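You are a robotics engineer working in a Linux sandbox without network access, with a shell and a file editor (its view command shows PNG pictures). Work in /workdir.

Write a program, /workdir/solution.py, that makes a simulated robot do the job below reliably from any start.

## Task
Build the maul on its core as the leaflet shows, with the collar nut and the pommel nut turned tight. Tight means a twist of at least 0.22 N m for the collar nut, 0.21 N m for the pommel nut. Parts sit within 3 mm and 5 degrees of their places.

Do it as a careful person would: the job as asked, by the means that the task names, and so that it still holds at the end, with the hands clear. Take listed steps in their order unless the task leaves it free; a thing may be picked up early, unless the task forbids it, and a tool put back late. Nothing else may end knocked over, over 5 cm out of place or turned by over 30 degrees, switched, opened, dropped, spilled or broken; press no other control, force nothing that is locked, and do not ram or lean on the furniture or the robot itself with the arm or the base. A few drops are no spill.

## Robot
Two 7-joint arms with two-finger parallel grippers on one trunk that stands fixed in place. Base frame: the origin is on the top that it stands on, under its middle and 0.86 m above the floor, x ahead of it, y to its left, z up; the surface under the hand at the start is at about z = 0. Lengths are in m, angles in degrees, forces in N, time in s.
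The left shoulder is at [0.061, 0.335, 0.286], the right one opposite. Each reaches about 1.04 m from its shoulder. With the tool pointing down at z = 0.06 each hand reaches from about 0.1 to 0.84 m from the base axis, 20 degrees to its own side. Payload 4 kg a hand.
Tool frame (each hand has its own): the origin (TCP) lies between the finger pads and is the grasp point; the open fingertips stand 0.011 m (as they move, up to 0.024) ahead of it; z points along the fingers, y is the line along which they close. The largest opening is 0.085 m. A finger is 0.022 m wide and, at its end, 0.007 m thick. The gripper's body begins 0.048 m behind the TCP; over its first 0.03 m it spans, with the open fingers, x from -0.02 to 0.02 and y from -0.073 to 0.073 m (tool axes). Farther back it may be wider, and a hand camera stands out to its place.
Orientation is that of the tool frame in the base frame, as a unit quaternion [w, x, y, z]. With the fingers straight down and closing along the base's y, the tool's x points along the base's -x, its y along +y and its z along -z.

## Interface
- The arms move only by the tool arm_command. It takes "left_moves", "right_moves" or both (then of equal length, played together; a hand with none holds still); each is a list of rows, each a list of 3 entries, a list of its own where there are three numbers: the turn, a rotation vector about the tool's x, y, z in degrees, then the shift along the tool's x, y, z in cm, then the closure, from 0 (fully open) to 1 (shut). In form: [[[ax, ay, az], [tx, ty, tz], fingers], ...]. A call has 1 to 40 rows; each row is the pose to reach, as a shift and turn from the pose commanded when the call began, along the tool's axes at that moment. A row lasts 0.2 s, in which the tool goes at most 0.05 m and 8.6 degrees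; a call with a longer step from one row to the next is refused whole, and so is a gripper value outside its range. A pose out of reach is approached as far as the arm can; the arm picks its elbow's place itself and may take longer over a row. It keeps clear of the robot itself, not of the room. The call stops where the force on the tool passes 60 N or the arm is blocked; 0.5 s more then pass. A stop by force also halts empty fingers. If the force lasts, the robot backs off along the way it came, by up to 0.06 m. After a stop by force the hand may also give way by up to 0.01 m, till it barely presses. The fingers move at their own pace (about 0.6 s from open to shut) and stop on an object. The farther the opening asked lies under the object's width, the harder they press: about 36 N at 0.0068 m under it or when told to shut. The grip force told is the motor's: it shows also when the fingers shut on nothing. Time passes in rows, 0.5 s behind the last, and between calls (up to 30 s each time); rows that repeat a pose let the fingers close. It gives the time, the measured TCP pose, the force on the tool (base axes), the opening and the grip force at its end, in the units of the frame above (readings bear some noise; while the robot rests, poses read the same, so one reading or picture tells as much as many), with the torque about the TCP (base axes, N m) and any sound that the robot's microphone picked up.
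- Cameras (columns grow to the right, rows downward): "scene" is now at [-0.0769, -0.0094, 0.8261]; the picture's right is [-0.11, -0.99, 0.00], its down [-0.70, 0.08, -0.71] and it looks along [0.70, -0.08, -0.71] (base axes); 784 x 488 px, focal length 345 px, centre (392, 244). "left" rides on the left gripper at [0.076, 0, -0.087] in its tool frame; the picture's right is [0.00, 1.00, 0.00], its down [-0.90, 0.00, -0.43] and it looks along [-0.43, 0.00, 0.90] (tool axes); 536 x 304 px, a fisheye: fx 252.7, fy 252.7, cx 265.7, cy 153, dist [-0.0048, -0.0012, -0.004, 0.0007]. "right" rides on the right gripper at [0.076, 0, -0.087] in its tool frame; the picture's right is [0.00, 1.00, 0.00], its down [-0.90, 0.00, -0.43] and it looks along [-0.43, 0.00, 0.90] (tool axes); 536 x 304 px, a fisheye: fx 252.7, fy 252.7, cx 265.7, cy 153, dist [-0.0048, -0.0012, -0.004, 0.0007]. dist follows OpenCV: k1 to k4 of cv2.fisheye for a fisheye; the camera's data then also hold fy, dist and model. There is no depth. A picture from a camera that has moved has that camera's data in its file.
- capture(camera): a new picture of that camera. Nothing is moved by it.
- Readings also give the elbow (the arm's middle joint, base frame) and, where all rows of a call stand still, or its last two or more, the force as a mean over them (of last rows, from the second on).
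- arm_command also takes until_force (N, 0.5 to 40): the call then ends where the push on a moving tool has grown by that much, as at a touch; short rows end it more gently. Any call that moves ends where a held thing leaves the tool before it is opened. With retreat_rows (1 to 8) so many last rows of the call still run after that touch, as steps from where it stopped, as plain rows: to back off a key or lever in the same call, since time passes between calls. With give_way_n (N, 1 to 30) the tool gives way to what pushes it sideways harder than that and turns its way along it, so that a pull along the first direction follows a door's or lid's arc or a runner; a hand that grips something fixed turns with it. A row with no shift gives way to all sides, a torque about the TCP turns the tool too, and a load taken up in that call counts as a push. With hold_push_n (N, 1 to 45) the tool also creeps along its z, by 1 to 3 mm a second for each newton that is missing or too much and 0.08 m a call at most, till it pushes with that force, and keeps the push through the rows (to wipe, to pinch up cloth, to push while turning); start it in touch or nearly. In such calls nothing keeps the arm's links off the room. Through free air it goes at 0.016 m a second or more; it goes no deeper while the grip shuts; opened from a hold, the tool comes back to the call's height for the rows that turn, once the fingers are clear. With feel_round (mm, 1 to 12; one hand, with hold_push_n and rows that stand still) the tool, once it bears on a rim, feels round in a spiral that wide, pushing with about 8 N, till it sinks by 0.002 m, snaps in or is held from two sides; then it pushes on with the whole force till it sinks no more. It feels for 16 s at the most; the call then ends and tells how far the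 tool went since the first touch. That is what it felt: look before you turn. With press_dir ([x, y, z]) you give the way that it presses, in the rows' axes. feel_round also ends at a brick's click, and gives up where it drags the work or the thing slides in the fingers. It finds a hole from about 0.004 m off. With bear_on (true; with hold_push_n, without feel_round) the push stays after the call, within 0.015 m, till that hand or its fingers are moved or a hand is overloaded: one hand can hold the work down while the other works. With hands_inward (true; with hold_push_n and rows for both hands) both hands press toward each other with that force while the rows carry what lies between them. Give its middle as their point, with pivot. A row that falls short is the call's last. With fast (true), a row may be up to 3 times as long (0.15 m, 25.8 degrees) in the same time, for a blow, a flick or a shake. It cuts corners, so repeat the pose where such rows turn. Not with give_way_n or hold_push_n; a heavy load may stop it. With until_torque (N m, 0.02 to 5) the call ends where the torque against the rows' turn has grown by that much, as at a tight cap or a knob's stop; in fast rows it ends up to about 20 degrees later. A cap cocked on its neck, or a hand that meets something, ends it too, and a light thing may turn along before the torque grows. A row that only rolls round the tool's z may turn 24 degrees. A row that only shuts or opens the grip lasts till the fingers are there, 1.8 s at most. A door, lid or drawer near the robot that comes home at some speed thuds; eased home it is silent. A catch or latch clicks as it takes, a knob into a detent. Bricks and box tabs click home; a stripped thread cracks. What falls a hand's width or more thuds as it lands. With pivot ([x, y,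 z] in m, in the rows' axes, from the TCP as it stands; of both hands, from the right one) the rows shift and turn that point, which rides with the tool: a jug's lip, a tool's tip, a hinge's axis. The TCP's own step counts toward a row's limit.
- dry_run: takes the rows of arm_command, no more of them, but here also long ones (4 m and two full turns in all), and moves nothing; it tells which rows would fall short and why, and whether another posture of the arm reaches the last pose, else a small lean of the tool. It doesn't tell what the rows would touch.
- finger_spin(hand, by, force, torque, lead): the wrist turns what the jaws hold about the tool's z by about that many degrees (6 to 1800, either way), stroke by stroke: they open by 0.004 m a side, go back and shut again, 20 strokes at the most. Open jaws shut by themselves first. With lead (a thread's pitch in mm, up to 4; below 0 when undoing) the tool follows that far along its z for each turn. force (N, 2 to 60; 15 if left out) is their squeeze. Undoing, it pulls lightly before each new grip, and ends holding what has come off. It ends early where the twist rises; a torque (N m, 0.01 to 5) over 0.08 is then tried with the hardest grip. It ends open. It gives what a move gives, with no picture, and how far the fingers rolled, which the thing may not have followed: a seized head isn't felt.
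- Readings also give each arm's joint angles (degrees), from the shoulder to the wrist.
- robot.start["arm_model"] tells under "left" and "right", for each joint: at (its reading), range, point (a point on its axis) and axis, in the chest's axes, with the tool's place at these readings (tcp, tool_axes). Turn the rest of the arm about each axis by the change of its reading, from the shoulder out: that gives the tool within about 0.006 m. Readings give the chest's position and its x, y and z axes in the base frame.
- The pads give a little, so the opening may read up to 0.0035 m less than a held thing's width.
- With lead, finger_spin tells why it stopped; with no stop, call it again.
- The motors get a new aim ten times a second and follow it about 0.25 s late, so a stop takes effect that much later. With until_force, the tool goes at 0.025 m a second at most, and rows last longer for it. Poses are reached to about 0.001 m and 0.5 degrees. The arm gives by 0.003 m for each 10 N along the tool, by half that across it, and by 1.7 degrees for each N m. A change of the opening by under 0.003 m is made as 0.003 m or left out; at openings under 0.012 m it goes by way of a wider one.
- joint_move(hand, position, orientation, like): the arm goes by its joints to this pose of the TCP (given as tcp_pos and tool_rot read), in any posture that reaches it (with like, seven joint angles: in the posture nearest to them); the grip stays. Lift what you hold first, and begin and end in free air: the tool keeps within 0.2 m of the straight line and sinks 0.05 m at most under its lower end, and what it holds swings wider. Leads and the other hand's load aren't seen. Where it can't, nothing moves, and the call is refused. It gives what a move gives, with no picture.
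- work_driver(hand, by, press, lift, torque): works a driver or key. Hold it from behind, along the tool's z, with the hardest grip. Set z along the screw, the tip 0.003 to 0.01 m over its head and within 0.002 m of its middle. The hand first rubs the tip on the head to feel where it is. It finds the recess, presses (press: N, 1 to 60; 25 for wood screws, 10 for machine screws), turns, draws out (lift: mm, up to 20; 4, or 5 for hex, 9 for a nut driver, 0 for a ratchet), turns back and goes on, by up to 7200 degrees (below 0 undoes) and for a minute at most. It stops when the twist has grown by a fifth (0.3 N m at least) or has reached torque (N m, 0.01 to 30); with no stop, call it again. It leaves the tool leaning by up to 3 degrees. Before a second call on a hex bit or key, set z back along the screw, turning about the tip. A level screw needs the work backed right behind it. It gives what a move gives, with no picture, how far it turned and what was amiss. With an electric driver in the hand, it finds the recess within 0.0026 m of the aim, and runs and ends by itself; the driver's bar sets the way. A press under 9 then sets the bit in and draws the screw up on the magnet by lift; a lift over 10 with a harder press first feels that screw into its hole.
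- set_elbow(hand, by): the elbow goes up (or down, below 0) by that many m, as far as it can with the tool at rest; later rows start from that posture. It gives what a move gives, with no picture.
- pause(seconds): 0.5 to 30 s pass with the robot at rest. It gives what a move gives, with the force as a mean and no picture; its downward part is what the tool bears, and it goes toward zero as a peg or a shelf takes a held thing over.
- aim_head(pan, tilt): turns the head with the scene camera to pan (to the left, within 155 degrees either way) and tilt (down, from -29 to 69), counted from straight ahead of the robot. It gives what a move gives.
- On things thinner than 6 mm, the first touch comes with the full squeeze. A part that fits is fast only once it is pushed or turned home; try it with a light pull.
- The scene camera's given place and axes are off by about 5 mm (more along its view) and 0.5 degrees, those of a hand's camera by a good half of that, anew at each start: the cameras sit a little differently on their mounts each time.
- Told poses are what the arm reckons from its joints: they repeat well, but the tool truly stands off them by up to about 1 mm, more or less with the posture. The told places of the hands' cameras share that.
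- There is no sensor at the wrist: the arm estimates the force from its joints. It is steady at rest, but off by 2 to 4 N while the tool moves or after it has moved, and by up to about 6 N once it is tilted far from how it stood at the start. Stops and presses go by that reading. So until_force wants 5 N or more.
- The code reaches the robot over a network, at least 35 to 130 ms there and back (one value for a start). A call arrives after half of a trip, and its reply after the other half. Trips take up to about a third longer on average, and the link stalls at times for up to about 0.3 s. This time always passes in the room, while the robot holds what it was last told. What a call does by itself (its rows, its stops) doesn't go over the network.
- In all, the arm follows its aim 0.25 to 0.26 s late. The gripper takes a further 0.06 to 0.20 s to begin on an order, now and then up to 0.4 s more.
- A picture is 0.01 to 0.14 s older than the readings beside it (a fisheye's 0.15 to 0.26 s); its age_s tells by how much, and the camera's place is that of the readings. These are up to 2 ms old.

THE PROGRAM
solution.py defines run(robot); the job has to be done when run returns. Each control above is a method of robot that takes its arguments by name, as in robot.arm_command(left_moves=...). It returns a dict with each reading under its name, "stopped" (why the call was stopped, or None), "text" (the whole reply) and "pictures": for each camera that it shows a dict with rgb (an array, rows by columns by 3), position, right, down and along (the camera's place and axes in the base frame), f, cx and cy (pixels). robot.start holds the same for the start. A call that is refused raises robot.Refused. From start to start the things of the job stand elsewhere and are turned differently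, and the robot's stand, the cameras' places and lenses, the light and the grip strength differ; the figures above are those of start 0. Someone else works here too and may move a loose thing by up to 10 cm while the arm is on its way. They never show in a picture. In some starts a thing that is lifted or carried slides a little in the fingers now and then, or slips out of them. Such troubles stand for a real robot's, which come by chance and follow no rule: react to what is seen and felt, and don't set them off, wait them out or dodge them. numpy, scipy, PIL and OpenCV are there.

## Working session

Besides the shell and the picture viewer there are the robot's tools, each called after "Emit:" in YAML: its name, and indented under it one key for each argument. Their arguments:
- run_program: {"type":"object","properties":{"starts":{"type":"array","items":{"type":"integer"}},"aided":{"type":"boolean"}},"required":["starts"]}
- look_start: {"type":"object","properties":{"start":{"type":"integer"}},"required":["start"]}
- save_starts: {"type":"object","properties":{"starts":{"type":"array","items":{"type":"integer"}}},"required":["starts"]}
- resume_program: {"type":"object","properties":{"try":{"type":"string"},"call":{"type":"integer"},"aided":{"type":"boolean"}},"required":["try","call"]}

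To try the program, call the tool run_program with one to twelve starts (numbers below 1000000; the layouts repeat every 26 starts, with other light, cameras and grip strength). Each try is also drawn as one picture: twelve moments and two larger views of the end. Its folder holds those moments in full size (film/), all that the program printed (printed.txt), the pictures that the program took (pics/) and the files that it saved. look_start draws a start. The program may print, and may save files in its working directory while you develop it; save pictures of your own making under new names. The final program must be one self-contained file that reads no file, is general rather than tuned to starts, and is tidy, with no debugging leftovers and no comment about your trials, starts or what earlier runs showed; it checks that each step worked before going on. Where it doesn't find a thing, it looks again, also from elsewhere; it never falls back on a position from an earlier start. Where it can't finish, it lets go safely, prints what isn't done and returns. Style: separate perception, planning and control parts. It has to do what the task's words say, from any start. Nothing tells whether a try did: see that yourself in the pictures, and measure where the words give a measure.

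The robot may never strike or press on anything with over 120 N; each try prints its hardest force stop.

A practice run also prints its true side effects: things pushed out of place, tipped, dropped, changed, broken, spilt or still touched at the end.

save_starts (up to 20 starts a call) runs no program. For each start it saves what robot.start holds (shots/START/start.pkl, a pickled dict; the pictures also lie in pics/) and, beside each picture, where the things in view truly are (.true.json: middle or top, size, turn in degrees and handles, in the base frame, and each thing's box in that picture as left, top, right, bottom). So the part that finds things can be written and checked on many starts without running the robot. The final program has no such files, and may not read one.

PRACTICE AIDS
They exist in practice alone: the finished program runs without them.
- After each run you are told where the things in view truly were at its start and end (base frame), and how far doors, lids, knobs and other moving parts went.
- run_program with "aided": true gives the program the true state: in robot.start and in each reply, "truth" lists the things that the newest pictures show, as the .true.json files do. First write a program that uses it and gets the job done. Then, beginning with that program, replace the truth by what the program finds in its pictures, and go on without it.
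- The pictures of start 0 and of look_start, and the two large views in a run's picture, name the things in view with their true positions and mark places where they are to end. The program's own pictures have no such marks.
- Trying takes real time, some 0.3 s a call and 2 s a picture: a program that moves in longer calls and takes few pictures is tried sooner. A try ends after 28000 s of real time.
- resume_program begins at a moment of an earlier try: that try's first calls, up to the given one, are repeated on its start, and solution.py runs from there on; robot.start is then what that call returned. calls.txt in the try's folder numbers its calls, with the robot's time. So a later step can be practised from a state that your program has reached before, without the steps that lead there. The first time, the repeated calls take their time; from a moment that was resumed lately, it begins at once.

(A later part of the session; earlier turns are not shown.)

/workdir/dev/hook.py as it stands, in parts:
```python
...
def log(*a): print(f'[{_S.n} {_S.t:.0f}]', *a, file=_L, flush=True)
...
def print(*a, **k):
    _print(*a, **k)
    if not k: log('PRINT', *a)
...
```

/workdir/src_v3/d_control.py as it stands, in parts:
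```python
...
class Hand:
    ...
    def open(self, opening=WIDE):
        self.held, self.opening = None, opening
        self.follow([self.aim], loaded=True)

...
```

```bash
cd /workdir/dev; cat > tw.py <<'E'
import sys,re
run,step=sys.argv[1],int(sys.argv[2]); mx=int(sys.argv[3]) if len(sys.argv)>3 else 999
on=False; cur=[]; out=[]
def flush():
    global cur
    if cur: out.append('   '+' '.join(f'{int(round(x*100))}' for x in cur[-mx:])); cur=[]
for l in open(f'/workdir/runs/{run}/log.txt'):
    if f'STEP {step} ' in l: on=True
    elif 'STEP' in l: on=False
    if not on: continue
    m=re.search(r'twist (\S+)',l)
    if m: cur.append(float(m[1])); continue
    if 'shut' in l: flush(); g=l.split()[6]
    elif re.search('run_down|gap|PRINT|FINAL',l): flush(); out.append(re.sub(' +',' ',l.strip())[:110]+f' (grip {g})')
print('\n'.join(out))
E
python3 tw.py 020_start50 19 | cut -c1-230 | head -40
```

```text
   -7 0 0 0 1 4 1 4 4 4 1 -1 4 1 -1 -1 1 -1 2 1 1 1 2 2 1 4 1 -1 1 2 6 -6 1 2 2 8 1 1 1 -1 6 2 1 -2 5 1
   4 4 4 8 4 4 4 4 5 -3 5 5 5 5 5 5 5 5 5 5 5 5 9 4 1 11 8 5 5 8 5 3 5 12 8 5 12 9 12 13 14 16 15 15 16 15
   17 17 17 17 24 24 24 21 21 18 21 18 18 11 11 8 18 28 33 29 29 26 16 18 17 8 4 -3 11 34 34 25 21 21 14 17 11 3 -4 17 34 34 24 28 21 20
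   4 17 21 32 25 18 14 14 14 4 1 4 25 25 32 18 25 21 14 14 8 8 8 25 32 32 25 21 21 14 14 4 4 7 32 25 25 21 14 14 14 4 4 1 17 25
   4 4 -3 0 4 14 21 21 10 10 10 4 5 -5 -7 18 31 24 21 21 10 10 10 4 -3 -3 20 21 21 24 10 10 10 0 0 0 0 28 21 20 20 10 13 0 3 0
   21 15 8 8 8 4 4 4 21 21 28 15 14 8 11 4 4 -3 17 28 25 21 21 14 8 4 4 -3 -3 14 21 21 21 11 11 11 11 0 0 0 21 17 17 15 17 11
   17 24 24 24 17 17 10 7 8 4 4 28 28 28 18 21 12 12 8 1 -3 8 32 32 25 18 18 12 8 11 8 0 21 25 24 24 21 21 21 14 8 8 4 21 32 24
   -11 -11 -11 3 20 20 7 13 3 3 -4 -4 -8 -4 13 24 20 13 7 3 3 0 -8 -8 16 13 11 13 7 7 -4 -7 -8 -14 9 17 17 17 14 8 7 -1 -7 -13 -8 21
   0 0 7 7 0 13 24 17 17 17 13 13 13 7 0 24 28 24 24 17 17 13 7 7 0 3 28 24 24 17 17 13 13 13 3 0 17 27 34 24 17 13 13 13 7 0
[1474 1867] run_down False None (grip 27.4)
[1484 1878] gap 0.0 true None view 146 shares [0.47 0.47] (grip 27.4)
[1484 1878] PRINT pommel nut: it isn't home yet (grip 27.4)
   8 12 4 4 4 -3 13 34 28 18 15 15 8 8 8 -3 10 28 21 21 25 18 6 12 8 -3 -3 27 21 21 15 10 10 10 8 0 -5 10 21 21 21 15 8 8 4 1
   28 17 17 7 15 8 0 0 21 32 24 24 21 11 8 8 0 0 24 25 25 24 17 13 7 5 0 -4 13 25 27 24 11 11 11 8 -3 0 11 25 25 21 21 12 11 7
   31 31 28 17 17 13 7 0 -7 17 24 34 18 18 11 11 8 8 -5 13 28 24 24 28 21 11 11 7 0 3 24 24 24 21 21 11 11 11 11 0 21 24 24 21 21 16
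   3 20 24 17 17 20 13 7 3 0 13 24 31 24 21 13 17 7 3 3 3 24 32 24 24 17 17 13 13 3 0 24 31 31 24 21 11 17 13 3 0 16 24 24 23 24
   -7 0 34 28 24 17 13 11 11 11 11 0 17 28 24 24 11 17 11 8 11 0 13 24 30 24 17 17 11 11 11 0 16 24 24 24 17 24 20 7 13 3 3 24 24 24
   -4 -4 -4 24 20 20 17 13 7 4 4 -4 -4 20 24 24 24 17 7 7 4 -4 -7 13 24 30 20 13 9 -1 7 7 -12 9 20 20 20 17 17 17 7 3 -4 -4 20 20
   7 7 0 0 11 21 21 21 21 11 8 4 8 -3 21 21 21 21 11 8 8 8 4 -3 13 21 34 24 21 13 11 13 7 0 7 21 21 21 24 13 13 13 7 0 -1 17
[1859 2219] run_down False None (grip 27.7)
[1869 2230] gap -0.2 true None view 149 shares [0.45 0.45] (grip 27.7)
[1869 2230] PRINT pommel nut: it isn't home yet (grip 27.7)
   10 10 4 8 8 25 21 31 25 18 10 8 8 -3 -3 14 25 21 21 14 14 8 8 1 -5 14 18 18 18 14 12 4 1 -7 -7 11 25 21 21 17 14 -4 0 -3 -3 -3
   3 4 4 3 3 3 13 13 24 13 13 11 3 3 3 0 17 30 30 17 17 17 7 7 7 -4 24 21 28 24 14 17 17 9 7 7 11 24 30 17 17 11 11 4 0 -4
   13 11 11 3 3 3 0 13 27 24 13 17 11 11 11 3 -4 17 28 24 14 17 17 17 7 7 -4 7 28 28 24 17 17 7 7 7 -6 3 24 24 24 13 13 5 11 0
   14 24 17 11 11 0 0 0 24 21 21 15 18 11 11 5 -3 1 24 24 21 14 11 17 11 4 -3 -6 21 27 28 18 17 13 7 3 0 -4 11 21 20 24 16 13 13 8
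   28 21 15 15 15 11 8 8 0 13 21 21 18 8 14 11 5 4 -3 15 21 28 21 21 21 14 14 4 0 11 32 21 21 21 17 11 11 11 -7 3 21 27 24 20 13 13
   13 24 24 18 18 11 11 8 8 0 11 21 32 21 18 8 11 11 8 0 11 21 21 18 21 18 11 11 0 -7 -3 21 32 24 21 17 17 11 11 -10 0 24 21 21 16 17
   0 13 24 24 13 11 11 11 11 0 0 24 27 21 21 14 13 11 13 4 0 13 28 28 21 21 13 11 0 11 0 0 24 24 24 24 13 13 11 11 0 0 24 24 24 24
[2243 2570] run_down False None (grip 27.9)
[2253 2582] gap -0.3 true None view 152 shares [0.47 0.47] (grip 27.9)
[2253 2582] PRINT pommel nut: it isn't home yet (grip 27.9)
   -4 4 21 21 24 21 21 17 17 11 4 4 28 34 28 21 14 13 13 14 7 4 17 28 28 28 17 17 14 14 7 4 17 28 28 28 17 17 17 17 7 4 7 28 28 27
   0 -7 -7 4 17 10 10 15 10 1 1 -7 -7 17 17 17 17 15 15 8 -3 0 -13 13 24 24 21 11 11 11 4 -7 -11 13 21 24 13 11 9 7 3 0 -15 0 17 28
   4 0 0 11 24 21 21 21 14 14 14 8 4 11 28 29 25 21 25 14 14 10 -3 4 25 34 28 28 17 14 11 0 -7 -4 24 30 30 23 20 20 9 7 -4 2 16 30
   0 3 3 -4 3 27 20 20 20 7 10 10 7 0 3 24 27 17 13 13 13 4 1 0 3 27 27 13 13 13 13 9 3 -4 -1 24 24 24 24 13 13 13 3 3 2 20
   9 7 7 3 -4 9 24 24 21 14 14 12 4 0 -3 21 34 29 22 21 14 8 0 -4 -11 16 33 30 24 13 13 5 5 -5 -12 8 25 27 23 22 12 8 4 -2 -8 7
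   16 14 11 11 4 11 21 24 21 21 21 14 14 8 7 4 28 34 25 22 17 17 12 14 7 4 17 28 28 28 17 17 14 7 1 4 30 32 32 28 24 11 17 7 0 -4
[2577 2878] run_down False None (grip 27.2)
[2587 2890] gap -0.3 true None view 155 shares [0.47 0.47] (grip 27.2)
```

```bash
cd /workdir/dev; for s in 26 27 29 30 38 41 42 44 46; do echo == $s; python3 tw.py 020_start$s 19 40| cut -c1-170 | grep -v -E "FINAL|built" | tail -n +2 | head -8; done
```

```text
== 26
   5 13 10 3 5 10 10 10 10 6 4 10 10 10 10 10 10
   -3 -3 0 0 -3 -3 -3 -3 0 -3 2 1 2 -2 1 -2 -2 1 -5 -5 1 -2 -2 -2 -2 -2 -2 3 3 3 -2 3 3 6 3 -2 -2 -2 3 -1
   0 0 0 0 -7 0 4 4 4 -7 4 4 3 4 0 0 0 0 0 10 10 4 10 4 10 10 10 10 4 4 10 10 0 4 7 7 13 4 13 13
   10 -3 13 24 24 24 24 34 34 24 24 21 21 10 10 10 0 7 24 34 34 24 21 21 13 13 13 7 -3 21 34 34 31 24 21 13 13 10 7 -3
   3 20 34 24 24 24 24 13 17 13 11 3 13 37 37 37 27 13 24 13 13 7 -4 20 37 35 33 24 24 11 16 13 13 -4 16 31 34 33 27 24
   13 13 13 10 0 0 24 34 34 28 24 17 24 13 11 3 3 24 34 34 28 28 13 13 11 3 0 24 24 24 24 24 24 13 13 11 3 0 25 33
   27 24 24 24 13 13 11 3 3 24 34 34 27 24 24 24 3 13 0 3 37 35 35 31 27 11 18 11 1 -5 13 37 37 24 27 20 20 16 16 3
   3 29 37 31 24 27 13 17 13 3 3 16 37 37 24 21 24 24 13 13 3 5 33 31 31 27 24 24 11 11 11 3 11 37 37 27 27 24 24 13
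== 27
   -11 -11 -11 -9 -11 -11 -11 -3 -3 -11 -11 -9 -9 -9 -9 -3 -11 -9 -9 -9 -10 -9 -3 -10 -3 -9 -9 -6 -9 -9 0 0 -9 0 -7 0 -6 0 0 -7
   0 0 0 0 0 0 0 3 0 7 0 -1 7 0 7 -1 7 7 0 7 0 7 7 7 -3 7 -3 7 7 0 7 4 4 4 4 4 4 4 4 4
   -5 0 0 -3 5 8 8 8 10 18 21 21 25 38 32 45 39
[1202 1609] run_down True None (grip 38.8)
[1212 1619] gap -0.1 true None view 147 shares [0.51 0.51] (grip 38.8)
== 29
   -3 -3 1 6 1 1 5 -3 -3 -2 4 1 1 9 -2 1 1 1 4 1 1 8 1 4 4 5 4 4 7 4 4 4 4 -2 5 4 5 4 1 10
   10 13 13 14 14 14 10 10 10 21 28 24 28 28 28 21 25 25 21 18 16 11 0 1 24 32 24 29 21 21 17 18 7 9 12 28 39 39
[1356 1774] run_down True None (grip 22.9)
[1366 1785] gap 0.0 true None view 146 shares [0.45 0.45] (grip 22.9)
== 30
   4 4 -4
   4 5 11
   -3
   3 3 0 0 0 3 0 7 0 7 8 8 1 -3 0 1 1 0 11 8 0 5 1 1 8 8 1 2 2 5 0 0 8 2 5 1 1 8 2 0
   0 0 -7 0 -7 0 0 0 -9 4 1 -3 1 1 -1 -1 -8 -5 -5 -8 -5 -5 -3 -5 -5 -4 2 -4 2 2 0 1 1 -4 0 2 -5 2 2 5
   4 4 7 8 8 8 8 17 14 16 18 18 18 21 25 28 28 38 35 34 38 28 25 24 18 21 10 11 5 17 30 38 34 30 24 20 20 11 12 7
   4 7 21 34 34 31 28 28 28 21 14 14 7 24 41 25 37 32 32 28 14 14 14 14 17 32 34 34 32 28 28 21 21 14 7 14 38 38
[1260 1686] run_down True None (grip 30.8)
== 38
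   0 1 -3 1 0 0 -2 -3 4 0 4 -4 7 1 8 1 1 7 -3 -3 7 0 1 1 1 5 0 0 -3 7 4 1 8 -1 8 4 4 -3 0 4
   -4 -4 -4 0 0 1 -4 -4 4 7 7 4 4 4 4 4 0 4 7 4 4 4 4 7 7 8 7 3 3 4 4 4 7 4 5 13 7 10 10 19
   -3 18 14 21 25 31 31 36 42 42
[1414 1850] run_down True None (grip 44.0)
[1424 1860] gap -0.1 true None view 147 shares [0.48 0.48] (grip 44.0)
== 41
   4 -3 4 8 -3 -3 8 8 8 8 8 8 -3 8 8 8 8 0 7 4 4 4 4 7 4 4 4 7 7 7 7 11 14 14 14 7 11 14 11 11
   17 24 17 17 15 17 7 7 20 31 31 33 41 17 31 31 24 17 20 20 12 0 8 33 37 35 25 31 24 24 18 11 11 3 24 35 35 35 31 31
   17 13 10 10 6 0 4 31 34 34 21 24 21 21 10 -2 -4 14 28 41 34 21 21 27 20 9 7 -7 9 30 33 34 30 20 13 9 3 -1 -9 8
   29 23 16 12 9 13 30 46 41
[1193 1578] run_down True None (grip 34.4)
[1203 1590] gap 0.1 true None view 140 shares [0.38 0.4 ] (grip 34.4)
== 42
   0 0 0 3 4 4 4 4 0 0 0 0 4 0 4 8 8 0 7 8 5 8 5 7 0 5 5 5 7 8 7 14 13 18 22 28 21 31 30 34
   8 26 25 29 25 32 32 32 32 28 42 41
[1186 1676] run_down True None (grip 40.8)
[1196 1687] gap -0.2 true None view 153 shares [0.49 0.49] (grip 40.8)
== 44
   4 8 10 10 8 10 10 10 10 10 11 11 8 8 11 8 8 4 8 8 10 8 4 8 8 10 5 10 1 10 10 5
   7 0 0 0 0 7 0 -3 7 -3 7 -3 0 7 0 7 0 4 7 -3 0 4 4 0 7 0 7 -3 0 0 -3 4 1 4 4 4 4 4 1 7
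   -4 4 4 3 3 3 3 3 3 3 3 0 0 0 3 -3 0 3 3 -4 -4 -3 0 0 3 3 -3 0 -3 3 0 0 0 -3 -3 0 0 0 0 0
   7 8 7 8 11 8 11 8 8 8 8 5 1 9 8 9 9 12 9 12 12 16 16 20 20 26 33 33 33 37 40 44
[1166 1523] run_down True None (grip 40.6)
[1176 1534] gap -0.2 true None view 140 shares [0.44 0.44] (grip 40.6)
== 46
   -4 3 3 3 5 9 9 6 7 -4 -4 7 7 6
   1 8 -3 -3 8 -3 -3 1 -3 1 -3 -3 4 -3
   -1 -1 -1 5 5 -1 -1 -4 -1 -1 -4 -1 -1 0 0 0 -3 -3 0 7 0 3 0 0 8 -3 -3 7 -3 0 8 0 7 0 7 0 -3 0 -3 -3
   0 0 -1 0 0 0 -1 0 0 0 3 0 3 0 3 3 -4 -4 -4 0 -4 7 -4 -4 7 0 7 -4 7 7 3 7 3 3 7 -4 3 3 3 3
   0 0 0 7 7 10 4 13 10 8 6 6 0 17 21 24 34 34 34 34 34 28 18 21 14 7 4 -4 13 34 34 28 24 24 13 13 13 7 -4 3
   10 28 28 30 28 17 21 21 10 0 0 10 34 34 34 31 21 21 16 10 4 0 17 32 41 33 21 24 17 10 10 4 -4 13 34 41 29 30 16 20
   17 28 28 34 29 24 21 17 14 4 1 17 32 32 32 32 25 25 14 14 4 4 25 35 35 35 28 28 25 14 14 4 4 38 38
[1417 1892] run_down True None (grip 33.7)
```

```bash
cd /workdir/dev; for s in 40 47; do echo == $s; python3 tw.py 020_start$s 19 40| cut -c1-150 | grep -v -E "FINAL|built" | sed -n '3,12p'; done; for s in 26 29 40 47 50; do echo == collar $s;  python3 tw.py 020_start$s 7 25| cut -c1-150 | tail -4 | head -3; done; grep -h -o -E "shut right True 0.02[78][0-9]* [0-9.]+" ../runs/019*/log.txt | awk '{print int($5)}' | sort -n | uniq -c | tr '\n' ';'
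```

```text
== 40
   17 17 7 7 7 4 24 24 24 31 28 28 28 28 17 21 11 11 11 0 14 35 35 35 24 24 21 11 11 7 0 0 24 21 28 24 24 17 17 13
   13 13 11 0 13 31 31 23 17 17 17 15 15 4 4 4 31 32 32 28 21 14 14 14 11 7 7 24 24 24 21 21 21 11 11 7 7 7 32 31
   21 21 4 8 8 6 -3 0 13 24 24 17 14 14 10 8 6 4 -7 14 25 25 17 14 14 4 4 4 4 7 25 25 28 17 17 13 7 6 0 -4
   7 28 25 25 17 17 15 15 8 4 4 24 32 31 24 21 17 21 11 11 11 7 35 35 35 24 24 11 11 11 11 7 27 35 35 24 24 21 17 14
   0 -4 -8 16 20 20 12 9 10 5 -4 -4 -11 10 17 17 13 10 5 3 -3 4 -1 -11 13 21 21 11 11 4 -3 -3 -7 -10 4 18 13 8 11 0
   17 14 17 4 7 10 30 30 28 28 17 11 9 7 0 3 30 28 25 20 17 14 17 7 0 0 16 24 25 18 21 10 10 10 4 4 10 25 25 21
   17 17 17 13 13 7 7 27 24 30 24 20 20 13 13 6 6 16 37 34 24 24 24 24 13 13 3 3 24 27 24 20 24 20 13 13 13 6 16 24
[1462 1872] run_down False None (grip 25.4)
[1472 1885] gap -0.5 true None view 146 shares [0.4 0.4] (grip 25.4)
[1472 1885] PRINT pommel nut: it isn't home yet (grip 25.4)
== 47
   -3 1 1 2 -2 -3 8 -3 4 1 2 4 -2 -2 1 1 1 0 8 5 -2 5 0 9 6 6 12 9 9 1 1 -2 6 9 9 4 9 12 17 1
   20 28 28 28 24 21 13 16 16 3 8 8 3 24 37 27 24 24 13 24 16 13 3 3 16 27 27 27 24 24 24 13 13 3 3 13 27 27 27 27
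   21 14 8 8 0 0 0 13 24 31 21 21 21 14 8 8 10 0 13 25 25 25 21 21 21 10 10 10 0 10 25 21 21 21 18 18 10 8 0 -3
   13 27 32 24 24 13 13 13 13 11 0 13 28 28 32 24 25 18 11 11 11 3 24 37 28 27 24 21 21 11 11 0 0 28 37 28 24 13 13 16
   8 8 -3 0 21 31 25 21 12 10 8 8 8 8 13 29 29 18 18 21 10 10 8 8 8 25 25 25 25 21 21 18 8 -3 -3 10 29 25 25 12
   18 12 21 11 8 0 21 32 32 21 25 21 17 17 11 4 11 32 34 32 32 24 24 21 11 8 3 21 34 32 21 21 17 17 11 8 7 11 21 32
   24 24 24 24 13 13 10 3 21 34 34 34 27 27 24 13 17 10 13 31 31 31 31 24 24 24 20 16 7 27 34 34 24 24 24 24 13 10 3 13
   32 28 24 24 21 21 11 11 0 0 34 26 28 31 15 13 11 11 5 -3 24 32 16 24 18 14 17 11 8 0 11 32 32 32 21 24 18 11 8 7
[1704 2147] run_down False None (grip 29.6)
[1714 2159] gap -0.5 true None view 151 shares [0.45 0.45] (grip 29.6)
== collar 26
   0 3 0 3 3 3 3 0 0 0 -7 -7 3 3 3 -7 3 3 3 3 0 3 3 -7 0
   0 0 0 0 3 4 0 7 9 20 27 31 29 43 50
[586 827] run_down True rel 37.0 core 89.0 0 z 0.094 0 (grip 28.2)
== collar 29
   28 28 20 12 12 -1 7 -11 7 30 28 28 34 20 9 -1 -7 -7 4 33 28 28 28 14 7
   41 40
[714 915] run_down True rel 348.0 core 54.0 0 z 0.094 0 (grip 22.3)
== collar 40
   -4 -4 -4 -4 -4 -4 -4 -4 5 -4 -4 -4 -4 -4 -4 0 -4 -4 -4 -4 -4 -4 -4 -1 0
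   0 0 0 0 0 0 0 10 0 0 0 10 8 13 13 17 28 17 21 28 38 41
[502 739] run_down True rel 223.0 core 50.0 0 z 0.094 0 (grip 25.6)
== collar 47
   7 7 7 7 7 0 0 0 3 0 0 3 -3 -1 0 3 0 3 0 0 3 3 7 16 16
   18 25 21 21 21 14 8 4 4 25 38 31 38 38
[704 915] run_down True rel 215.0 core 81.0 0 z 0.094 0 (grip 29.5)
== collar 50
   -4 -4 -4 6 -4 -4 -4 4 4 6 0 0 4 4 4 0 0 7 7 14 21 22 38 34 41
   41 44
[539 777] run_down True rel 209.0 core 87.0 0 z 0.094 0 (grip 27.9)
      1 19;      1 23;      1 31;      1 39;
```

```bash
cd /workdir; sed -n 95,262p src/a_head.py
```

```text
        return [Pose(self.place + way * t, self.axes @ Rotation.from_rotvec(twist * t, degrees=True).as_matrix())
                for t in np.arange(1, count + 1) / count]


# ======================================================================================
# The kit and the gripper
# ======================================================================================

class Kind:
    """A turned part.

    profile holds its circles as (radius, height) in mm from the foot up, and bore the radius of its
    hole. colours holds (mean, spread) of its chroma relative to the bench.
    """

    def __init__(self, name, profile, bore=0.0, colours=(), domed=False):
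        self.name, self.colours = name, colours
        profile = np.array(profile, float) * MM
        self.radius, self.height = profile.max(0)
        self.width = 2 * self.radius
        self.wall = profile[profile[:, 0] == self.radius, 1].max()
        self.skin = np.vstack([circle(r, z - self.height / 2) for r, z in profile])
        self.reversible = profile[0, 0] == profile[-1, 0]
        self.faces = [[circle(r, z - self.height / 2) for r in (outer, bore * MM) if r]
                      for outer, z in profile[[0] if domed else [0, -1]]]


class Thread(NamedTuple):
    length: float  # from where a nut comes to rest on it down to the nut's seat
    pitch: float


def ring(name, width, height, bore, colours):
    r = width / 2
    return Kind(name, [(r - 0.4, 0), (r, 0.4), (r, height - 0.4), (r - 0.4, height)], bore, colours)


BRASS = [((0.07, 0.48, -0.15), (0.045, 0.11, 0.3)),
         ((0.14, 0.65, -0.85), (0.06, 0.2, 0.4)),
         ((-0.04, 0.45, 0.42), (0.06, 0.12, 0.1)),
         ((-0.18, 0.0, 0.55), (0.06, 0.3, 0.12))]
RAWHIDE = ring("rawhide ring", 56.3, 26, 6.2, [((-0.01, 0.06, 0.03), (0.04, 0.07, 0.15))])
HEAD_WASHER = ring("head washer", 52, 6, 6.2, BRASS)
COLLAR_NUT = Kind("collar nut", [(19, 0), (19, 12), (14.3, 24)], 6, BRASS)
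YELLOW = ring("yellow grip ring", 28.2, 12, 5.2, [((-0.03, 0.38, 0.1), (0.035, 0.12, 0.18))])
RED = ring("red grip ring", 30.4, 12, 5.2, [((0.5, -0.35, -1.1), (0.22, 0.1, 0.35))])
BLUE = ring("blue grip ring", 33, 12, 5.2, [((-0.27, -0.38, 0.1), (0.04, 0.05, 0.2))])
GREEN = ring("green grip ring", 34.7, 12, 5.2, [((-0.37, -0.14, -0.68), (0.08, 0.07, 0.22))])
PINK = ring("pink grip ring", 36.3, 12, 5.2, [((0.14, -0.39, -0.1), (0.06, 0.05, 0.18))])
POMMEL_WASHER = ring("pommel washer", 30, 6, 5.2, BRASS)
DOME = [(14.2 * math.cos(angle), 15 + 9 * math.sin(angle)) for angle in np.linspace(0, 1.53, 12)]
POMMEL_NUT = Kind("pommel nut", [(14.2, 0)] + DOME, 5.2, BRASS, domed=True)
CORE_BASE = ring("core base", 58, 10, 0, BRASS)

HEAD = [RAWHIDE, RAWHIDE, RAWHIDE, HEAD_WASHER]
GRIP = [YELLOW, RED, BLUE, GREEN, PINK, GREEN, BLUE, RED, YELLOW]
LEAFLET_ORDER = HEAD + [COLLAR_NUT] + GRIP + [POMMEL_WASHER, POMMEL_NUT]

THREADS = {COLLAR_NUT: Thread(0.010, 0.00175), POMMEL_NUT: Thread(0.009, 0.0015)}

ROD_RADIUS = 0.005
ROD_TIP = 0.244
ROD_STEP = 0.108  # the rod is thicker below this height
BOARD_TOP = 0.008
SHEET_WIDTH, SHEET_LENGTH, SHEET_LEAN = 0.46, 0.31, math.radians(30)


@dataclass(eq=False)
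class Body:
    """A part of some kind, by its middle and its axis."""
    kind: Kind
    place: np.ndarray
    axis: np.ndarray

    @staticmethod
    def standing(kind, point, z):
        return Body(kind, at_height(point, z + kind.height / 2), UP)

    @property
    def foot(self):
        return self.place - self.axis * self.kind.height / 2

    @property
    def tilt(self):
        return angle_between(self.axis, UP)

    @property
    def lowest(self):
        return self.place[2] + (self.kind.skin @ leaning(self.axis)[2]).min()

    def to_base(self, pose):
        return Body(self.kind, pose.to_base(self.place), pose.axes @ self.axis)

    def to_local(self, pose):
        return Body(self.kind, pose.to_local(self.place), self.axis @ pose.axes)

    def distance(self, points):
        along = (points - self.place) @ self.axis
        across = np.linalg.norm(points - self.place - along[..., None] * self.axis, axis=-1)
        outside = np.stack([across - self.kind.radius, abs(along) - self.kind.height / 2])
        return np.linalg.norm(np.maximum(outside, 0), axis=0) + np.minimum(outside.max(0), 0)


class Core:
    """The upright core with the parts that sit on it."""

    def __init__(self):
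        self.place = None
        self.stack = [CORE_BASE]

    @property
    def top(self):
        return sum(kind.height for kind in self.stack)

    @property
    def missing(self):
        return LEAFLET_ORDER[len(self.stack) - 1:]

    def at(self, z):
        return at_height(self.place, z)

    def bodies(self, place):
        """The stacked parts and, last, the free length of the rod, for a core at this place."""
        r, length = ROD_RADIUS / MM, max(ROD_TIP - self.top, 2 * MM) / MM
        kinds = self.stack + [Kind("rod", [(r, 0), (r, length - 0.8), (r - 0.6, length)])]
        feet = np.cumsum([0] + [kind.height for kind in self.stack])
        return [Body.standing(kind, place, z) for kind, z in zip(kinds, feet)]


WIDE = 0.085
PAD_HALF = 0.011
PAD_THICKNESS = 0.0075
PAD_EDGES = MM * np.array([[(-10.7, 42.5, -22), (-10.7, 42.5, 6)], [(-7, 42.5, 10.3), (7, 42.5, 10.3)],
                           [(11, 43.5, 7.1), (11, 49, 7.1)], [(11, 49.7, 6), (11, 49.7, -22)],
                           [(11, 44.5, -27), (11, 49, -27)]])  # of an open finger, as its camera sees them


def fingertip(opening):
    """How far the fingertips stand ahead of the TCP."""
    return float(np.interp(opening, [0.01, 0.03, 0.04, 0.056, 0.066, WIDE],
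                           [0.025, 0.0241, 0.0233, 0.0202, 0.0181, 0.0115]))


class Balls(NamedTuple):
    """A shape made of balls."""
    centres: np.ndarray
    radii: np.ndarray

    def to_base(self, pose):
        return Balls(pose.to_base(self.centres), self.radii)

    def distance(self, points):
        return (np.linalg.norm(points[..., None, :] - self.centres, axis=-1) - self.radii).min(-1)


def hand_shape(opening, fingers_only=False):
    """Fingers, body, camera and wrist in the tool frame."""
    y, z = opening / 2, fingertip(opening)
    half = [(x, y + 0.0037, z - back, 0.0037) for x in (-0.008, 0, 0.008) for back in (0.003, 0.011, 0.019, 0.027)]
    half += [(0, y + 0.009, z - 0.02, 0.008), (0, y + 0.014, z - 0.046, 0.018)]
    if not fingers_only:
        half += [(0, 0.04 + opening / 8, -0.055, 0.022), (0, 0.015, -0.068, 0.02), (-0.04, 0.015, -0.092, 0.021),
                 (0.082, 0.01, -0.098, 0.022), (0.082, 0.03, -0.098, 0.022), (0, 0, -0.115, 0.04)]
        half += [(0, 0, -back, 0.048) for back in (0.16, 0.2, 0.24, 0.28, 0.32)]
    balls = np.vstack([half, np.array(half) * [1, -1, 1, 1]])
    return Balls(balls[:, :3], balls[:, 3])
```

```bash
cd /workdir/runs; for d in 020_*; do echo "== $d: $(grep -c -E 'leant' $d/log.txt) leant, $(grep -c 'out of reach' $d/log.txt) reach, $(grep -c -i crack $d/log.txt) crack, $(grep -c flipped $d/log.txt) flip, $(grep -c 'swing refused' $d/log.txt) swing, $(grep -c '   elbow' $d/log.txt) elbow, $(grep -c ' CORE' $d/log.txt) core, $(grep -c -i thud $d/log.txt) thud"; done; cat 020_*/log.txt | grep -F '   * ' | sed -E 's/^\[[0-9 ]+\]//; s/[0-9.-]+/N/g' | cut -c1-190 | sort | uniq -c | sort -rn | head -30
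```

```text
== 020_start26: 0 leant, 20 reach, 0 crack, 0 flip, 0 swing, 20 elbow, 0 core, 0 thud
== 020_start27: 0 leant, 18 reach, 0 crack, 0 flip, 0 swing, 18 elbow, 0 core, 1 thud
== 020_start29: 0 leant, 12 reach, 0 crack, 0 flip, 0 swing, 12 elbow, 0 core, 0 thud
== 020_start30: 0 leant, 12 reach, 0 crack, 0 flip, 0 swing, 12 elbow, 0 core, 0 thud
== 020_start38: 0 leant, 16 reach, 0 crack, 0 flip, 0 swing, 16 elbow, 0 core, 0 thud
== 020_start40: 0 leant, 23 reach, 0 crack, 0 flip, 0 swing, 23 elbow, 0 core, 1 thud
== 020_start41: 0 leant, 11 reach, 0 crack, 0 flip, 0 swing, 11 elbow, 0 core, 1 thud
== 020_start42: 0 leant, 16 reach, 0 crack, 0 flip, 0 swing, 16 elbow, 0 core, 3 thud
== 020_start44: 0 leant, 18 reach, 0 crack, 0 flip, 0 swing, 18 elbow, 0 core, 1 thud
== 020_start46: 0 leant, 21 reach, 0 crack, 0 flip, 1 swing, 21 elbow, 0 core, 2 thud
== 020_start47: 0 leant, 26 reach, 0 crack, 0 flip, 0 swing, 26 elbow, 0 core, 0 thud
== 020_start50: 0 leant, 33 reach, 0 crack, 0 flip, 0 swing, 33 elbow, 0 core, 1 thud
    142     * set_elbow [] right hand out of reach, approached as far as the arm can: row N
     84     * set_elbow [] left hand out of reach, approached as far as the arm can: row N
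     50     * arm_command ['left_moves', 'until_torque'] stopped in row N (left hand): the torque grew by the amount asked; the commanded pose is now the measured one
     35     * arm_command ['left_moves', 'until_force'] stopped in row N (left hand): TOUCH
     27     * arm_command ['right_moves', 'until_force'] stopped in row N (right hand): TOUCH
     15     * arm_command ['right_moves', 'until_torque'] stopped in row N (right hand): the torque grew by the amount asked; the commanded pose is now the measured one
      7     * arm_command ['left_moves'] heard: thud
      3     * arm_command ['right_moves'] stopped in row N (right hand): the held thing left the tool; the commanded pose is now the measured one
      2     * arm_command ['left_moves'] stopped in row N (left hand): the held thing left the tool; the commanded pose is now the measured one
      2     * arm_command ['left_moves'] heard: thud | stopped in row N (left hand): the held thing left the tool; the commanded pose is now the measured one
      1     * arm_command ['right_moves'] heard: thud | stopped in row N (right hand): the held thing left the tool; the commanded pose is now the measured one
```

```bash
cd /workdir/runs; grep -E "PRINT" 020_start30/log.txt | cut -c1-120;  grep -E "locate_tip" 020_start30/log.txt | sed -E 's/ +/ /g' | cut -c1-120; for d in 020_*; do echo -n "$d "; grep locate_tip $d/log.txt | sed -E 's/.*\] ([01]\.[0-9]+) \[.*/\1/' | sed 's/^0//' | tr '\n' ' '; echo; done
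```

```text
[736 1006] PRINT blue grip ring: the rod isn't where it was
[752 1025] PRINT blue grip ring: the rod isn't where it was
[769 1043] PRINT blue grip ring: the rod isn't where it was
[785 1061] PRINT blue grip ring: the rod isn't where it was
[865 1166] PRINT yellow grip ring: none is where one was expected
[1270 1698] PRINT The maul is built and both nuts are tight.
[50 88] locate_tip [11, 12] 0.63 [-0.77 -1.25 0.18] ERR [-0.12 -0.46] 0
[91 146] locate_tip [19, 20] 0.54 [-0.31 0.09 -0.06] ERR [-0.43 -0.37] 0
[134 208] locate_tip [27, 28] 0.55 [0.57 0.08 0.1 ] ERR [ 0.14 -0.29] 0
[176 262] locate_tip [35, 36] 0.47 [-0.14 -0.19 0.02] ERR [ 0. -0.48] 0
[218 319] locate_tip [43, 44] 0.53 [-0.06 -0.39 0.14] ERR [-0.05 -0.87] 0
[532 767] locate_tip [54, 55] 0.46 [0.56 0.37 0.41] ERR [1.19 0.24] 0
[566 806] locate_tip [62, 63] 0.48 [ 0.08 -0.09 0.08] ERR [1.26 0.16] 0
[599 844] locate_tip [70, 71] 0.41 [-0.09 0.06 -0.19] ERR [1.18 0.22] 0
[633 884] locate_tip [78, 79] 0.49 [-0.21 0.04 -0.04] ERR [0.97 0.25] 0
[668 925] locate_tip [86, 87] 0.45 [ 0.27 0.36 -0.08] ERR [1.23 0.61] 0
[701 964] locate_tip [94, 95] 0.43 [-0.28 -0.26 0.29] ERR [0.96 0.35] 0
[736 1006] locate_tip [102, 103] 0.32 [ 0.3 -0.14 0.13] ERR [1.25 0.22] 0
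[752 1025] locate_tip [107, 108] 0.31 [ 0.06 -0.38 0.11] ERR [1.66 0.3 ] 0
[769 1043] locate_tip [112, 113] 0.32 [-0.77 -0.82 -0.03] ERR [0.92 0.29] 0
[785 1061] locate_tip [117, 118] 0.33 [-0.31 -1.3 0.01] ERR [1.79 0.24] 0
[802 1081] locate_tip [122, 123] 0.34 [-0.15 -0.75 -0.02] ERR [1.29 0.13] 0
[847 1144] locate_tip [130, 131] 0.43 [-0.52 -0.03 0.06] ERR [0.76 0.1 ] 0
[900 1210] locate_tip [143, 144] 0.57 [-0.16 -0.43 -0.15] ERR [0.98 0.48] 0
[940 1276] locate_tip [151, 152] 0.66 [-0.81 -0.78 0.03] ERR [ 0.18 -0.3 ] 0
[974 1315] locate_tip [159, 160] 0.72 [-0.01 -0.09 -0.02] ERR [ 0.17 -0.39] 0
020_start26 .53 .48 .52 .47 .54 .61 .65 .64 .50 .51 .62 .62 .52 .60 .61 .65 
020_start27 .67 .57 .49 .49 .55 .45 .52 .50 .49 .45 .49 .41 .51 .51 .64 .68 
020_start29 .53 .51 .50 .50 .53 .43 .54 .48 .49 .46 .43 .55 .45 .48 .58 .68 
020_start30 .63 .54 .55 .47 .53 .46 .48 .41 .49 .45 .43 .32 .31 .32 .33 .34 .43 .57 .66 .72 
020_start38 .59 .51 .50 .46 .52 .56 .60 .55 .57 .40 .53 .40 .46 .53 .71 .65 
020_start40 .57 .49 .47 .41 .49 .47 .55 .53 .54 .55 .50 .39 .51 .54 .61 .65 
020_start41 .58 .51 .35 .47 .53 .45 .54 .48 .51 .47 .55 .40 .39 .53 .64 .62 
020_start42 .61 .49 .48 .45 .52 .57 .64 .62 .52 .51 .60 .57 .55 .61 .60 .66 
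020_start44 .57 .55 .48 .48 .52 .50 .61 .50 .51 .44 .64 .49 .53 .52 .64 .61 
020_start46 .56 .53 .48 .44 .53 .53 .57 .52 .53 .58 .49 .48 .45 .58 .66 .67 
020_start47 .64 .57 .50 .40 .55 .50 .52 .46 .47 .36 .44 .43 .38 .47 .65 .63 
020_start50 .57 .49 .47 .46 .51 .49 .62 .49 .49 .46 .55 .39 .45 .55 .64 .66 
```

```bash
cd /workdir; cat src/b_perception.py
```

```text
# ======================================================================================
# Perception
# ======================================================================================

CELL = 0.0015
BENCH = np.stack(np.meshgrid(np.arange(0.33, 0.96, CELL), np.arange(-0.62, 0.58, CELL), indexing="ij"), -1)
COARSE_TO_FINE = (3, 3, 2, 2, 1, 1, 1, 0, 0, 0, 0, 0)
CHANCE = 0.25  # the share of an outline that clutter alone may match
SURE = 0.33  # the share that tells a thing is there
CLEAR = 0.42  # the share that tells just where it is
ANY_WAY = [-UP] + [-tool_axes(heading, tilt)[:, 2] for heading in range(0, 360, 30) for tilt in (45, 90, 135)]


def sample(image, pixels):
    pixels = np.asarray(pixels, np.float32)
    found = cv2.remap(image, pixels.reshape(-1, pixels.shape[-2], 2), None, cv2.INTER_LINEAR)
    return found.reshape(pixels.shape[:-1] + image.shape[2:])


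def chroma(rgb):
    """Red over green, green over blue and green itself, as logarithms."""
    red, green, blue = np.moveaxis(np.log(np.asarray(rgb, float) + 4), -1, 0)
    return np.stack([red - green, green - blue, green], -1)


def edge_field(rgb, clear):
    """Edges as vectors at twice their normal's angle: about 1 long on any distinct edge, 0 off it."""
    lab = cv2.cvtColor(rgb.astype(np.float32) / 255, cv2.COLOR_RGB2Lab)
    lab = cv2.GaussianBlur(lab * np.float32([1, 1.5, 1.5]), (0, 0), 0.8)
    field = (((cv2.Scharr(lab, -1, 1, 0) + 1j * cv2.Scharr(lab, -1, 0, 1)) / 32) ** 2).sum(-1)
    field *= clear / (cv2.dilate(abs(field), np.ones((3, 3))) + 9 * np.median(abs(field[clear > 0])) + 1e-6)
    return np.dstack([field.real, field.imag])


class View:
    """A picture of a fisheye hand camera, with the camera's pose."""

    def __init__(self, picture, shift=0.0):
        self.rgb = np.asarray(picture["rgb"])
        axes = Rotation.from_matrix(np.column_stack([picture[k] for k in ("right", "down", "along")]))
        self.pose = Pose(np.array(picture["position"], float) + shift, axes.as_matrix())
        self.focal = np.array([picture["f"], picture["fy"]])
        self.centre = np.array([picture["cx"], picture["cy"]])
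        self.bend = np.r_[1, picture["dist"]][::-1]
        self.clear = np.ones(self.rgb.shape[:2], np.float32)
        self._edges = {}
        self._bench = None

    @property
    def eye(self):
        return self.pose.place

    def project(self, points):
        local = self.pose.to_local(points)
        across = np.maximum(np.hypot(local[..., 0], local[..., 1]), 1e-12)
        angle = np.arctan2(across, local[..., 2])
        scale = angle * np.polyval(self.bend, angle ** 2) / across
        return local[..., :2] * scale[..., None] * self.focal + self.centre

    def moved(self, pose):
        """The same picture as if taken from another pose."""
        view = object.__new__(View)
        view.__dict__.update(self.__dict__, pose=pose)
        return view

    def seen_from(self, frame):
        return self.moved(Pose(frame.to_local(self.eye), frame.axes.T @ self.pose.axes))

    def hide(self, points):
        """Leaves out of all matching what the hull of these points covers."""
        cv2.fillConvexPoly(self.clear, cv2.convexHull(np.int32(np.round(self.project(points)))), 0)
        self._edges.clear()

    def hide_balls(self, balls):
        for centre, radius in zip(*balls):
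            if unit(self.pose.to_local(centre))[2] > 0.3:
                self.hide(centre + circle(radius) @ leaning(unit(self.eye - centre)).T)

    def shows(self, point, radius=0.015):
        return sample(self.clear, self.project(point + circle(radius))).min() > 0.99

    def edges(self, blur):
        if blur not in self._edges:
            self._edges[blur] = (cv2.GaussianBlur(self.edges(0), (0, 0), blur) * math.hypot(1, blur) if blur
                                 else edge_field(self.rgb, self.clear))
        return self._edges[blur]

    def from_above(self, z):
        """The picture laid out over the bench at height z, and where that is valid."""
        pixels = self.project(np.dstack([BENCH, np.full(BENCH.shape[:2], z)]))
        return sample(self.rgb, pixels), sample(self.clear, pixels) > 0.99

    def colour(self, rgb):
        """Chroma relative to the wooden bench, which takes out exposure and colour cast."""
        if self._bench is None:
            plan, valid = self.from_above(0.0)
            shades = chroma(plan[valid & (abs(BENCH - [0.66, 0]) < [0.21, 0.53]).all(-1)])
            self._bench = np.median(shades[shades[:, 2] >= np.percentile(shades[:, 2], 60)], 0)
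        return chroma(rgb) - self._bench


def along_loop(loop, eye):
    """Points and tangents along a closed line, about three pixels apart."""
    loop = np.vstack([loop, loop[:1]])
    run = np.r_[0, np.cumsum(np.linalg.norm(np.diff(unit(loop - eye), axis=0), axis=1))]
    at = np.interp(np.linspace(0, run[-1], int(run[-1] / 0.012) + 4, endpoint=False), run, np.arange(len(run)))
    step = np.diff(loop, axis=0)[at.astype(int)]
    return loop[at.astype(int)] + step * (at % 1)[:, None], unit(step)


def outline(body, eye):
    """Points and tangents of the edges that a body shows: its silhouette, and rim and bore of a face."""
    kind, frame = body.kind, Pose(body.place, leaning(body.axis))
    eye = frame.to_local(eye)
    seen = (eye - kind.skin) @ leaning(unit(eye))
    hull = cv2.convexHull(np.float32(1000 * seen[:, :2] / seen[:, 2:]), returnPoints=False).ravel()
    points, tangents = along_loop(kind.skin[hull], eye)
    for rims in kind.faces:
        radius, _, z = rims[0][0]
        if unit(eye - UP * z)[2] * np.sign(z) > 0.2:
            on_face = eye + (points - eye) * (z - eye[2]) / (points[:, 2:] - eye[2])
            apart = np.hypot(on_face[:, 0], on_face[:, 1]) > radius + 0.01 * np.linalg.norm(eye)
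            curves = [(points[apart], tangents[apart])] + [along_loop(rim, eye) for rim in rims]
            points, tangents = (np.vstack(part) for part in zip(*curves))
    return frame.to_base(points), tangents @ frame.axes.T


def match(edges, views, place, axis, changes, blur):
    """How many outline points lie on picture edges after each small change, and how many are in sight.

    A change is a shift along x, y, z and a turn about them.
    """
    matched, in_sight = 0.0, 0.0
    for view in views:
        points, tangents = edges(place, axis, view.eye)
        ways = ([tangents] + [np.broadcast_to(way, points.shape) for way in np.eye(3)]
                + [np.cross(way, points - place) for way in np.eye(3)])
        pixels = view.project(points)
        slopes = (view.project(points + 1e-5 * np.array(ways)) - pixels) / 1e-5
        twice = 2 * np.arctan2(slopes[0, :, 0], -slopes[0, :, 1])
        found = sample(view.edges(blur), pixels + np.tensordot(changes, slopes[1:], 1))
        matched = matched + found.reshape(len(changes), -1) @ np.column_stack([np.cos(twice), np.sin(twice)]).ravel()
        in_sight += sample(view.clear, pixels).sum()
    return matched, in_sight


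class Fit(NamedTuple):
    place: np.ndarray
    axis: np.ndarray
    share: float  # of the outline that lies on picture edges
    evidence: float  # outline points matched beyond chance


def by_evidence(found):
    return found.evidence


def fit(edges, views, place, axis, shift, tilt, blurs=COARSE_TO_FINE):
    """Lays an outline onto the pictures' edges by a narrowing search round a guess.

    edges(place, axis, eye) gives the outline; shift and tilt tell how uncertain the guess is.
    """
    def changed(change):
        return place + change[:3], Rotation.from_rotvec(change[3:]).apply(axis)

    random = np.random.default_rng(0)
    spread = block_diag(np.eye(3) * shift, math.radians(tilt) * leaning(axis).T[:2])
    mean, cloud = np.zeros(5), np.eye(5)
    for blur in blurs:
        steps = random.standard_normal((150, 5)) @ np.linalg.cholesky(cloud).T
        steps = np.vstack([steps, -steps])
        matched, _ = match(edges, views, *changed(mean @ spread), steps @ spread, blur)
        best = steps[np.argsort(0.5 * ((mean + steps) ** 2).sum(1) - matched)[:24]]
        mean, cloud = mean + best.mean(0), 0.15 * cloud + 0.85 * best.T @ best / len(best)
    found = changed(mean @ spread)
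    matched, in_sight = match(edges, views, *found, np.zeros((1, 6)), 0)
    return Fit(*found, matched[0] / max(in_sight, 15), matched[0] - CHANCE * in_sight)


def fit_body(body, views, shift, tilt=0, blurs=COARSE_TO_FINE):
    return fit(lambda place, axis, eye: outline(Body(body.kind, place, axis), eye),
               views, body.place, body.axis, shift, tilt, blurs)


def fit_fallen(body, views):
    """Fits a body that may lie any way up."""
    rough = []
    for axis in [UP] + ANY_WAY:
        guess = Body(body.kind, body.place, axis)
        guess.place = guess.place + UP * (BOARD_TOP / 2 - guess.lowest)
        rough.append(fit_body(guess, views, 0.005, 12, blurs=(3, 2, 2, 1, 1)))
    return max((fit_body(Body(body.kind, found.place, found.axis), views, 0.002, 10)
                for found in sorted(rough, key=by_evidence)[-5:]), key=by_evidence)


def fit_upright(bodies, views, shift):
    """Fits upright bodies as one; the fit's place is how far they are off."""
    def edges(offset, _, eye):
        curves = [outline(Body(body.kind, body.place + offset, UP), eye) for body in bodies]
        return [np.vstack(part) for part in zip(*curves)]

    return fit(edges, views, np.zeros(3), UP, shift, 0)


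def mount_error(views):
    """How far a camera sits off its told place, from views in the tool frame of its open fingers."""
    ends = np.vstack([PAD_EDGES, PAD_EDGES * [1, -1, 1]])
    points = np.linspace(ends[:, 0], ends[:, 1], 10).reshape(-1, 3)
    tangents = np.tile(unit(ends[:, 1] - ends[:, 0]), (10, 1))
    found = fit(lambda place, *_: (place + points, tangents), views, np.zeros(3), UP, 0.004, 0,
                (5, 5) + COARSE_TO_FINE)
    return -found.place


def round_spots(views, z, radii):
    """Places at height z where a circle of one of these radii shows, the clearest first."""
    row, column = np.mgrid[-24:25, -24:25]
    kernels = []
    for radius in [0.0056, *radii]:
        band = np.exp(-0.5 * (np.hypot(row, column) - radius / CELL) ** 2)
        kernels.append(band * np.exp(2j * np.arctan2(row, column)) / band.sum())
    peaks = []
    for view in views:
        plan, valid = view.from_above(z)
        field = edge_field(plan, valid & (np.linalg.norm(BENCH - view.eye[:2], axis=-1) < 0.9 * (view.eye[2] - z)))
        bore, *rims = [cv2.filter2D(field[..., 0], -1, k.real) + cv2.filter2D(field[..., 1], -1, k.imag)
                       for k in kernels]
        roundness = np.max(rims, 0) + 0.5 * np.maximum(bore, 0)
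        peak = (roundness == ndimage.maximum_filter(roundness, 15)) & (roundness > 0.28)
        peaks += zip(roundness[peak], BENCH[peak])
    spots = []
    for _, spot in sorted(peaks, key=lambda peak: -peak[0]):
        if all(level_distance(spot, other) > 0.01 for other in spots):
            spots.append(at_height(spot, z))
    return spots


def colour_misfit(body, views):
    """By how many spreads the colour of the body's upper side is off its kind's."""
    if abs(body.axis[2]) > 0.5:
        points = body.place + circle(0.01, math.copysign(body.kind.height / 2, body.axis[2])) @ leaning(body.axis).T
    else:
        points = body.place + circle(0.003, body.kind.radius - 0.002)
    shades = [np.median(view.colour(sample(view.rgb, view.project(points))), 0) for view in views]
    return np.mean([min(6, *(np.linalg.norm((shade - mean) / spread) for mean, spread in body.kind.colours))
                    for shade in shades])


class Sighting:
    """Something loose near a spot: how it lies, and how well it fits, if taken for each kind."""

    def __init__(self, spot, kinds, views, fallen=None):
        self.bodies, self.merits, fits = {}, {}, {}
        for kind in dict.fromkeys(kinds if views else ()):
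            guess = Body.standing(kind, spot, BOARD_TOP - 0.0015)
            if kind is fallen or colour_misfit(guess, views) < 5.5:
                found = fit_body(guess, views, 0.003, 12)
                if kind is fallen:
                    turned = fit_fallen(guess, views)
                    if turned.share * turned.evidence > 1.2 * found.share * found.evidence:
                        found = turned
                if found.share > CHANCE:
                    axis = -found.axis if kind.reversible and found.axis[2] < 0 else found.axis
                    fits[kind], self.bodies[kind] = found, Body(kind, found.place, axis)
        for kind, found in fits.items():
            best = max(fits.values(), key=by_evidence)
            self.merits[kind] = (best.share * found.evidence / best.evidence
                                 - 0.02 * colour_misfit(self.bodies[kind], views) ** 2)
        self.merit = max(self.merits.values(), default=0.0)

    @property
    def body(self):
        return self.bodies[max(self.merits, key=self.merits.get)]


def find_loose(views, kinds, is_free, fallen=None):
    """Sightings of parts of these kinds at the spots that is_free allows; the fallen kind may lie any way up."""
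    spots = filter(is_free, round_spots(views, 0.02, (0.014, 0.016, 0.018, 0.025, 0.027, 0.029)))
    sightings = [Sighting(spot, kinds, [v for v in views if unit(v.eye - spot)[2] > 0.7 and v.shows(spot)], fallen)
                 for spot in spots]
    kept = []
    for new in sorted(sightings, key=lambda sighting: -sighting.merit):
        if new.merit > CHANCE and all(old.body.distance(new.body.place) > 0.008 for old in kept):
            kept.append(new)
    return kept


def likeliest(kind, sightings, missing):
    """The clearest sighting that goes to this kind when all missing parts are shared out, or None."""
    merits = np.array([[max(s.merits.get(k, 0), 0) for s in sightings] for k in missing])
    pairs = [(merits[row, column], column) for row, column in zip(*linear_sum_assignment(-merits))
             if missing[row] is kind and merits[row, column] > max(0.2, 0.7 * sightings[column].merit)]
    return sightings[max(pairs)[1]] if pairs else None


def find_held(expected, views, side_view=None):
    """How a part lies between the fingers, from views of their own camera, or None.

    The grasp tells tilt and distance better than those views do; it takes a clear contradiction by
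    the side view to change them.
    """
    camera = views[-1].pose
    sight = Pose(camera.place, camera.axes @ leaning(unit(camera.to_local(expected.place))))
    views, expected = [view.moved(camera).seen_from(sight) for view in views], expected.to_local(sight)

    def turned(angle):
        axis = Rotation.from_euler("x", angle, degrees=True).apply(expected.axis)
        own = fit_body(Body(expected.kind, expected.place, axis), views, (0.001, 0.003, 0))
        body = Body(expected.kind, own.place, axis).to_base(sight)
        if own.share < SURE or not side_view:
            return 0.0, body if own.share >= SURE else None
        seen = fit_body(body, [side_view], (0.001, 0, 0.002))
        rise = seen.place[2] - body.place[2]
        if seen.share > CLEAR and abs(rise) > 0.0025:
            body.place = body.place + sight.axes[:, 2] * rise / sight.axes[2, 2]
        return seen.share, body

    share, body = turned(0)
    if side_view and share < SURE:
        better, other = max(map(turned, (-32, -24, -16, -8, 8, 16, 24, 32)), key=lambda pair: pair[0])
        if better > max(share + 0.1, SURE):
            return other
    return body


def find_on_rod(kind, core, view, expected):
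    """How far a part of this kind stands above the stack, or None; the gap expected needs less proof."""
    def fit_at(gap):
        return fit_body(Body.standing(kind, core.place, core.top + gap), [view], (0.0007, 0.0012, 0.001),
                        blurs=(1, 1, 0, 0))

    fits = [found for found in map(fit_at, np.arange(0, ROD_TIP - core.top - 0.004, 0.004))
            if found.share > SURE and found.evidence > 9]
    found = max(fits + [fit_at(expected)], key=by_evidence)
    needed = 0.44 if kind is HEAD_WASHER else 0.22  # the ring under that washer matches much of its outline
    return found.place[2] - kind.height / 2 - core.top if found.share > needed else None


def landmarks(core, place):
    """What tells the core from afar: its uppermost wide disc and its rod."""
    *stacked, rod = core.bodies(place)
    return [[body for body in stacked if body.kind.radius > 0.025][-1], rod]


def find_core(views, core):
    """Where the core stands, or None."""
    disc = landmarks(core, np.zeros(3))[0]
    spots = round_spots(views, disc.place[2] + disc.kind.height / 2, (disc.kind.radius,))
    fits = [(fit_upright(landmarks(core, spot), views, (0.003, 0.003, 0.001)), spot) for spot in spots]
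    fits = [(found.evidence, spot + found.place) for found, spot in fits if found.share > CHANCE + 0.05]
    return max(fits, key=lambda pair: pair[0])[1] if fits else None


class Leaflet(NamedTuple):
    """The sheet that leans toward the robot: x points ahead from the middle of its foot, y along it."""
    foot: Pose
    half_width: float

    def covers(self, point):
        x, y, _ = self.foot.to_local(point)
        return x < 0 and abs(y) < self.half_width - x

    def distance(self, points):
        local, slope = self.foot.to_local(points), np.array([-math.sin(SHEET_LEAN), 0, math.cos(SHEET_LEAN)])
        nearest = np.clip(local @ slope, 0, SHEET_LENGTH)[..., None] * slope
        nearest[..., 1] = np.clip(local[..., 1], -self.half_width, self.half_width)
        return np.linalg.norm(local - nearest, axis=-1)


def find_leaflet(views):
    """The leaflet, from the straight far border of its grey paper, or None."""
    paper = np.zeros(BENCH.shape[:2], bool)
    for view in views:
        plan, valid = view.from_above(0.0)
        grey = (abs(view.colour(cv2.medianBlur(plan, 7)) - [-0.13, -0.24, 0.0]) < [0.07, 0.1, 0.35]).all(-1)
        paper |= ndimage.binary_opening(grey & valid, np.ones((9, 31)))
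    paper &= (abs(BENCH) < [0.62, 0.48]).all(-1)
    points = BENCH[ndimage.binary_propagation(paper & (BENCH[..., 0] < 0.38), mask=paper)]
    if len(points) < 1000:
        return None
    borders = []
    for axes in map(about_up, range(-35, 36)):
        local = points @ axes[:2, :2]
        far = np.percentile(local[:, 0], 99.5)
        borders.append((local[local[:, 0] > far - 0.012, 1], far, axes))
    along, far, axes = max(borders, key=lambda border: len(border[0]))
    middle, half = (along.max() + along.min()) / 2, (along.max() - along.min()) / 2
    return Leaflet(Pose(axes @ [far, middle, 0], axes), max(half, SHEET_WIDTH - half))
```

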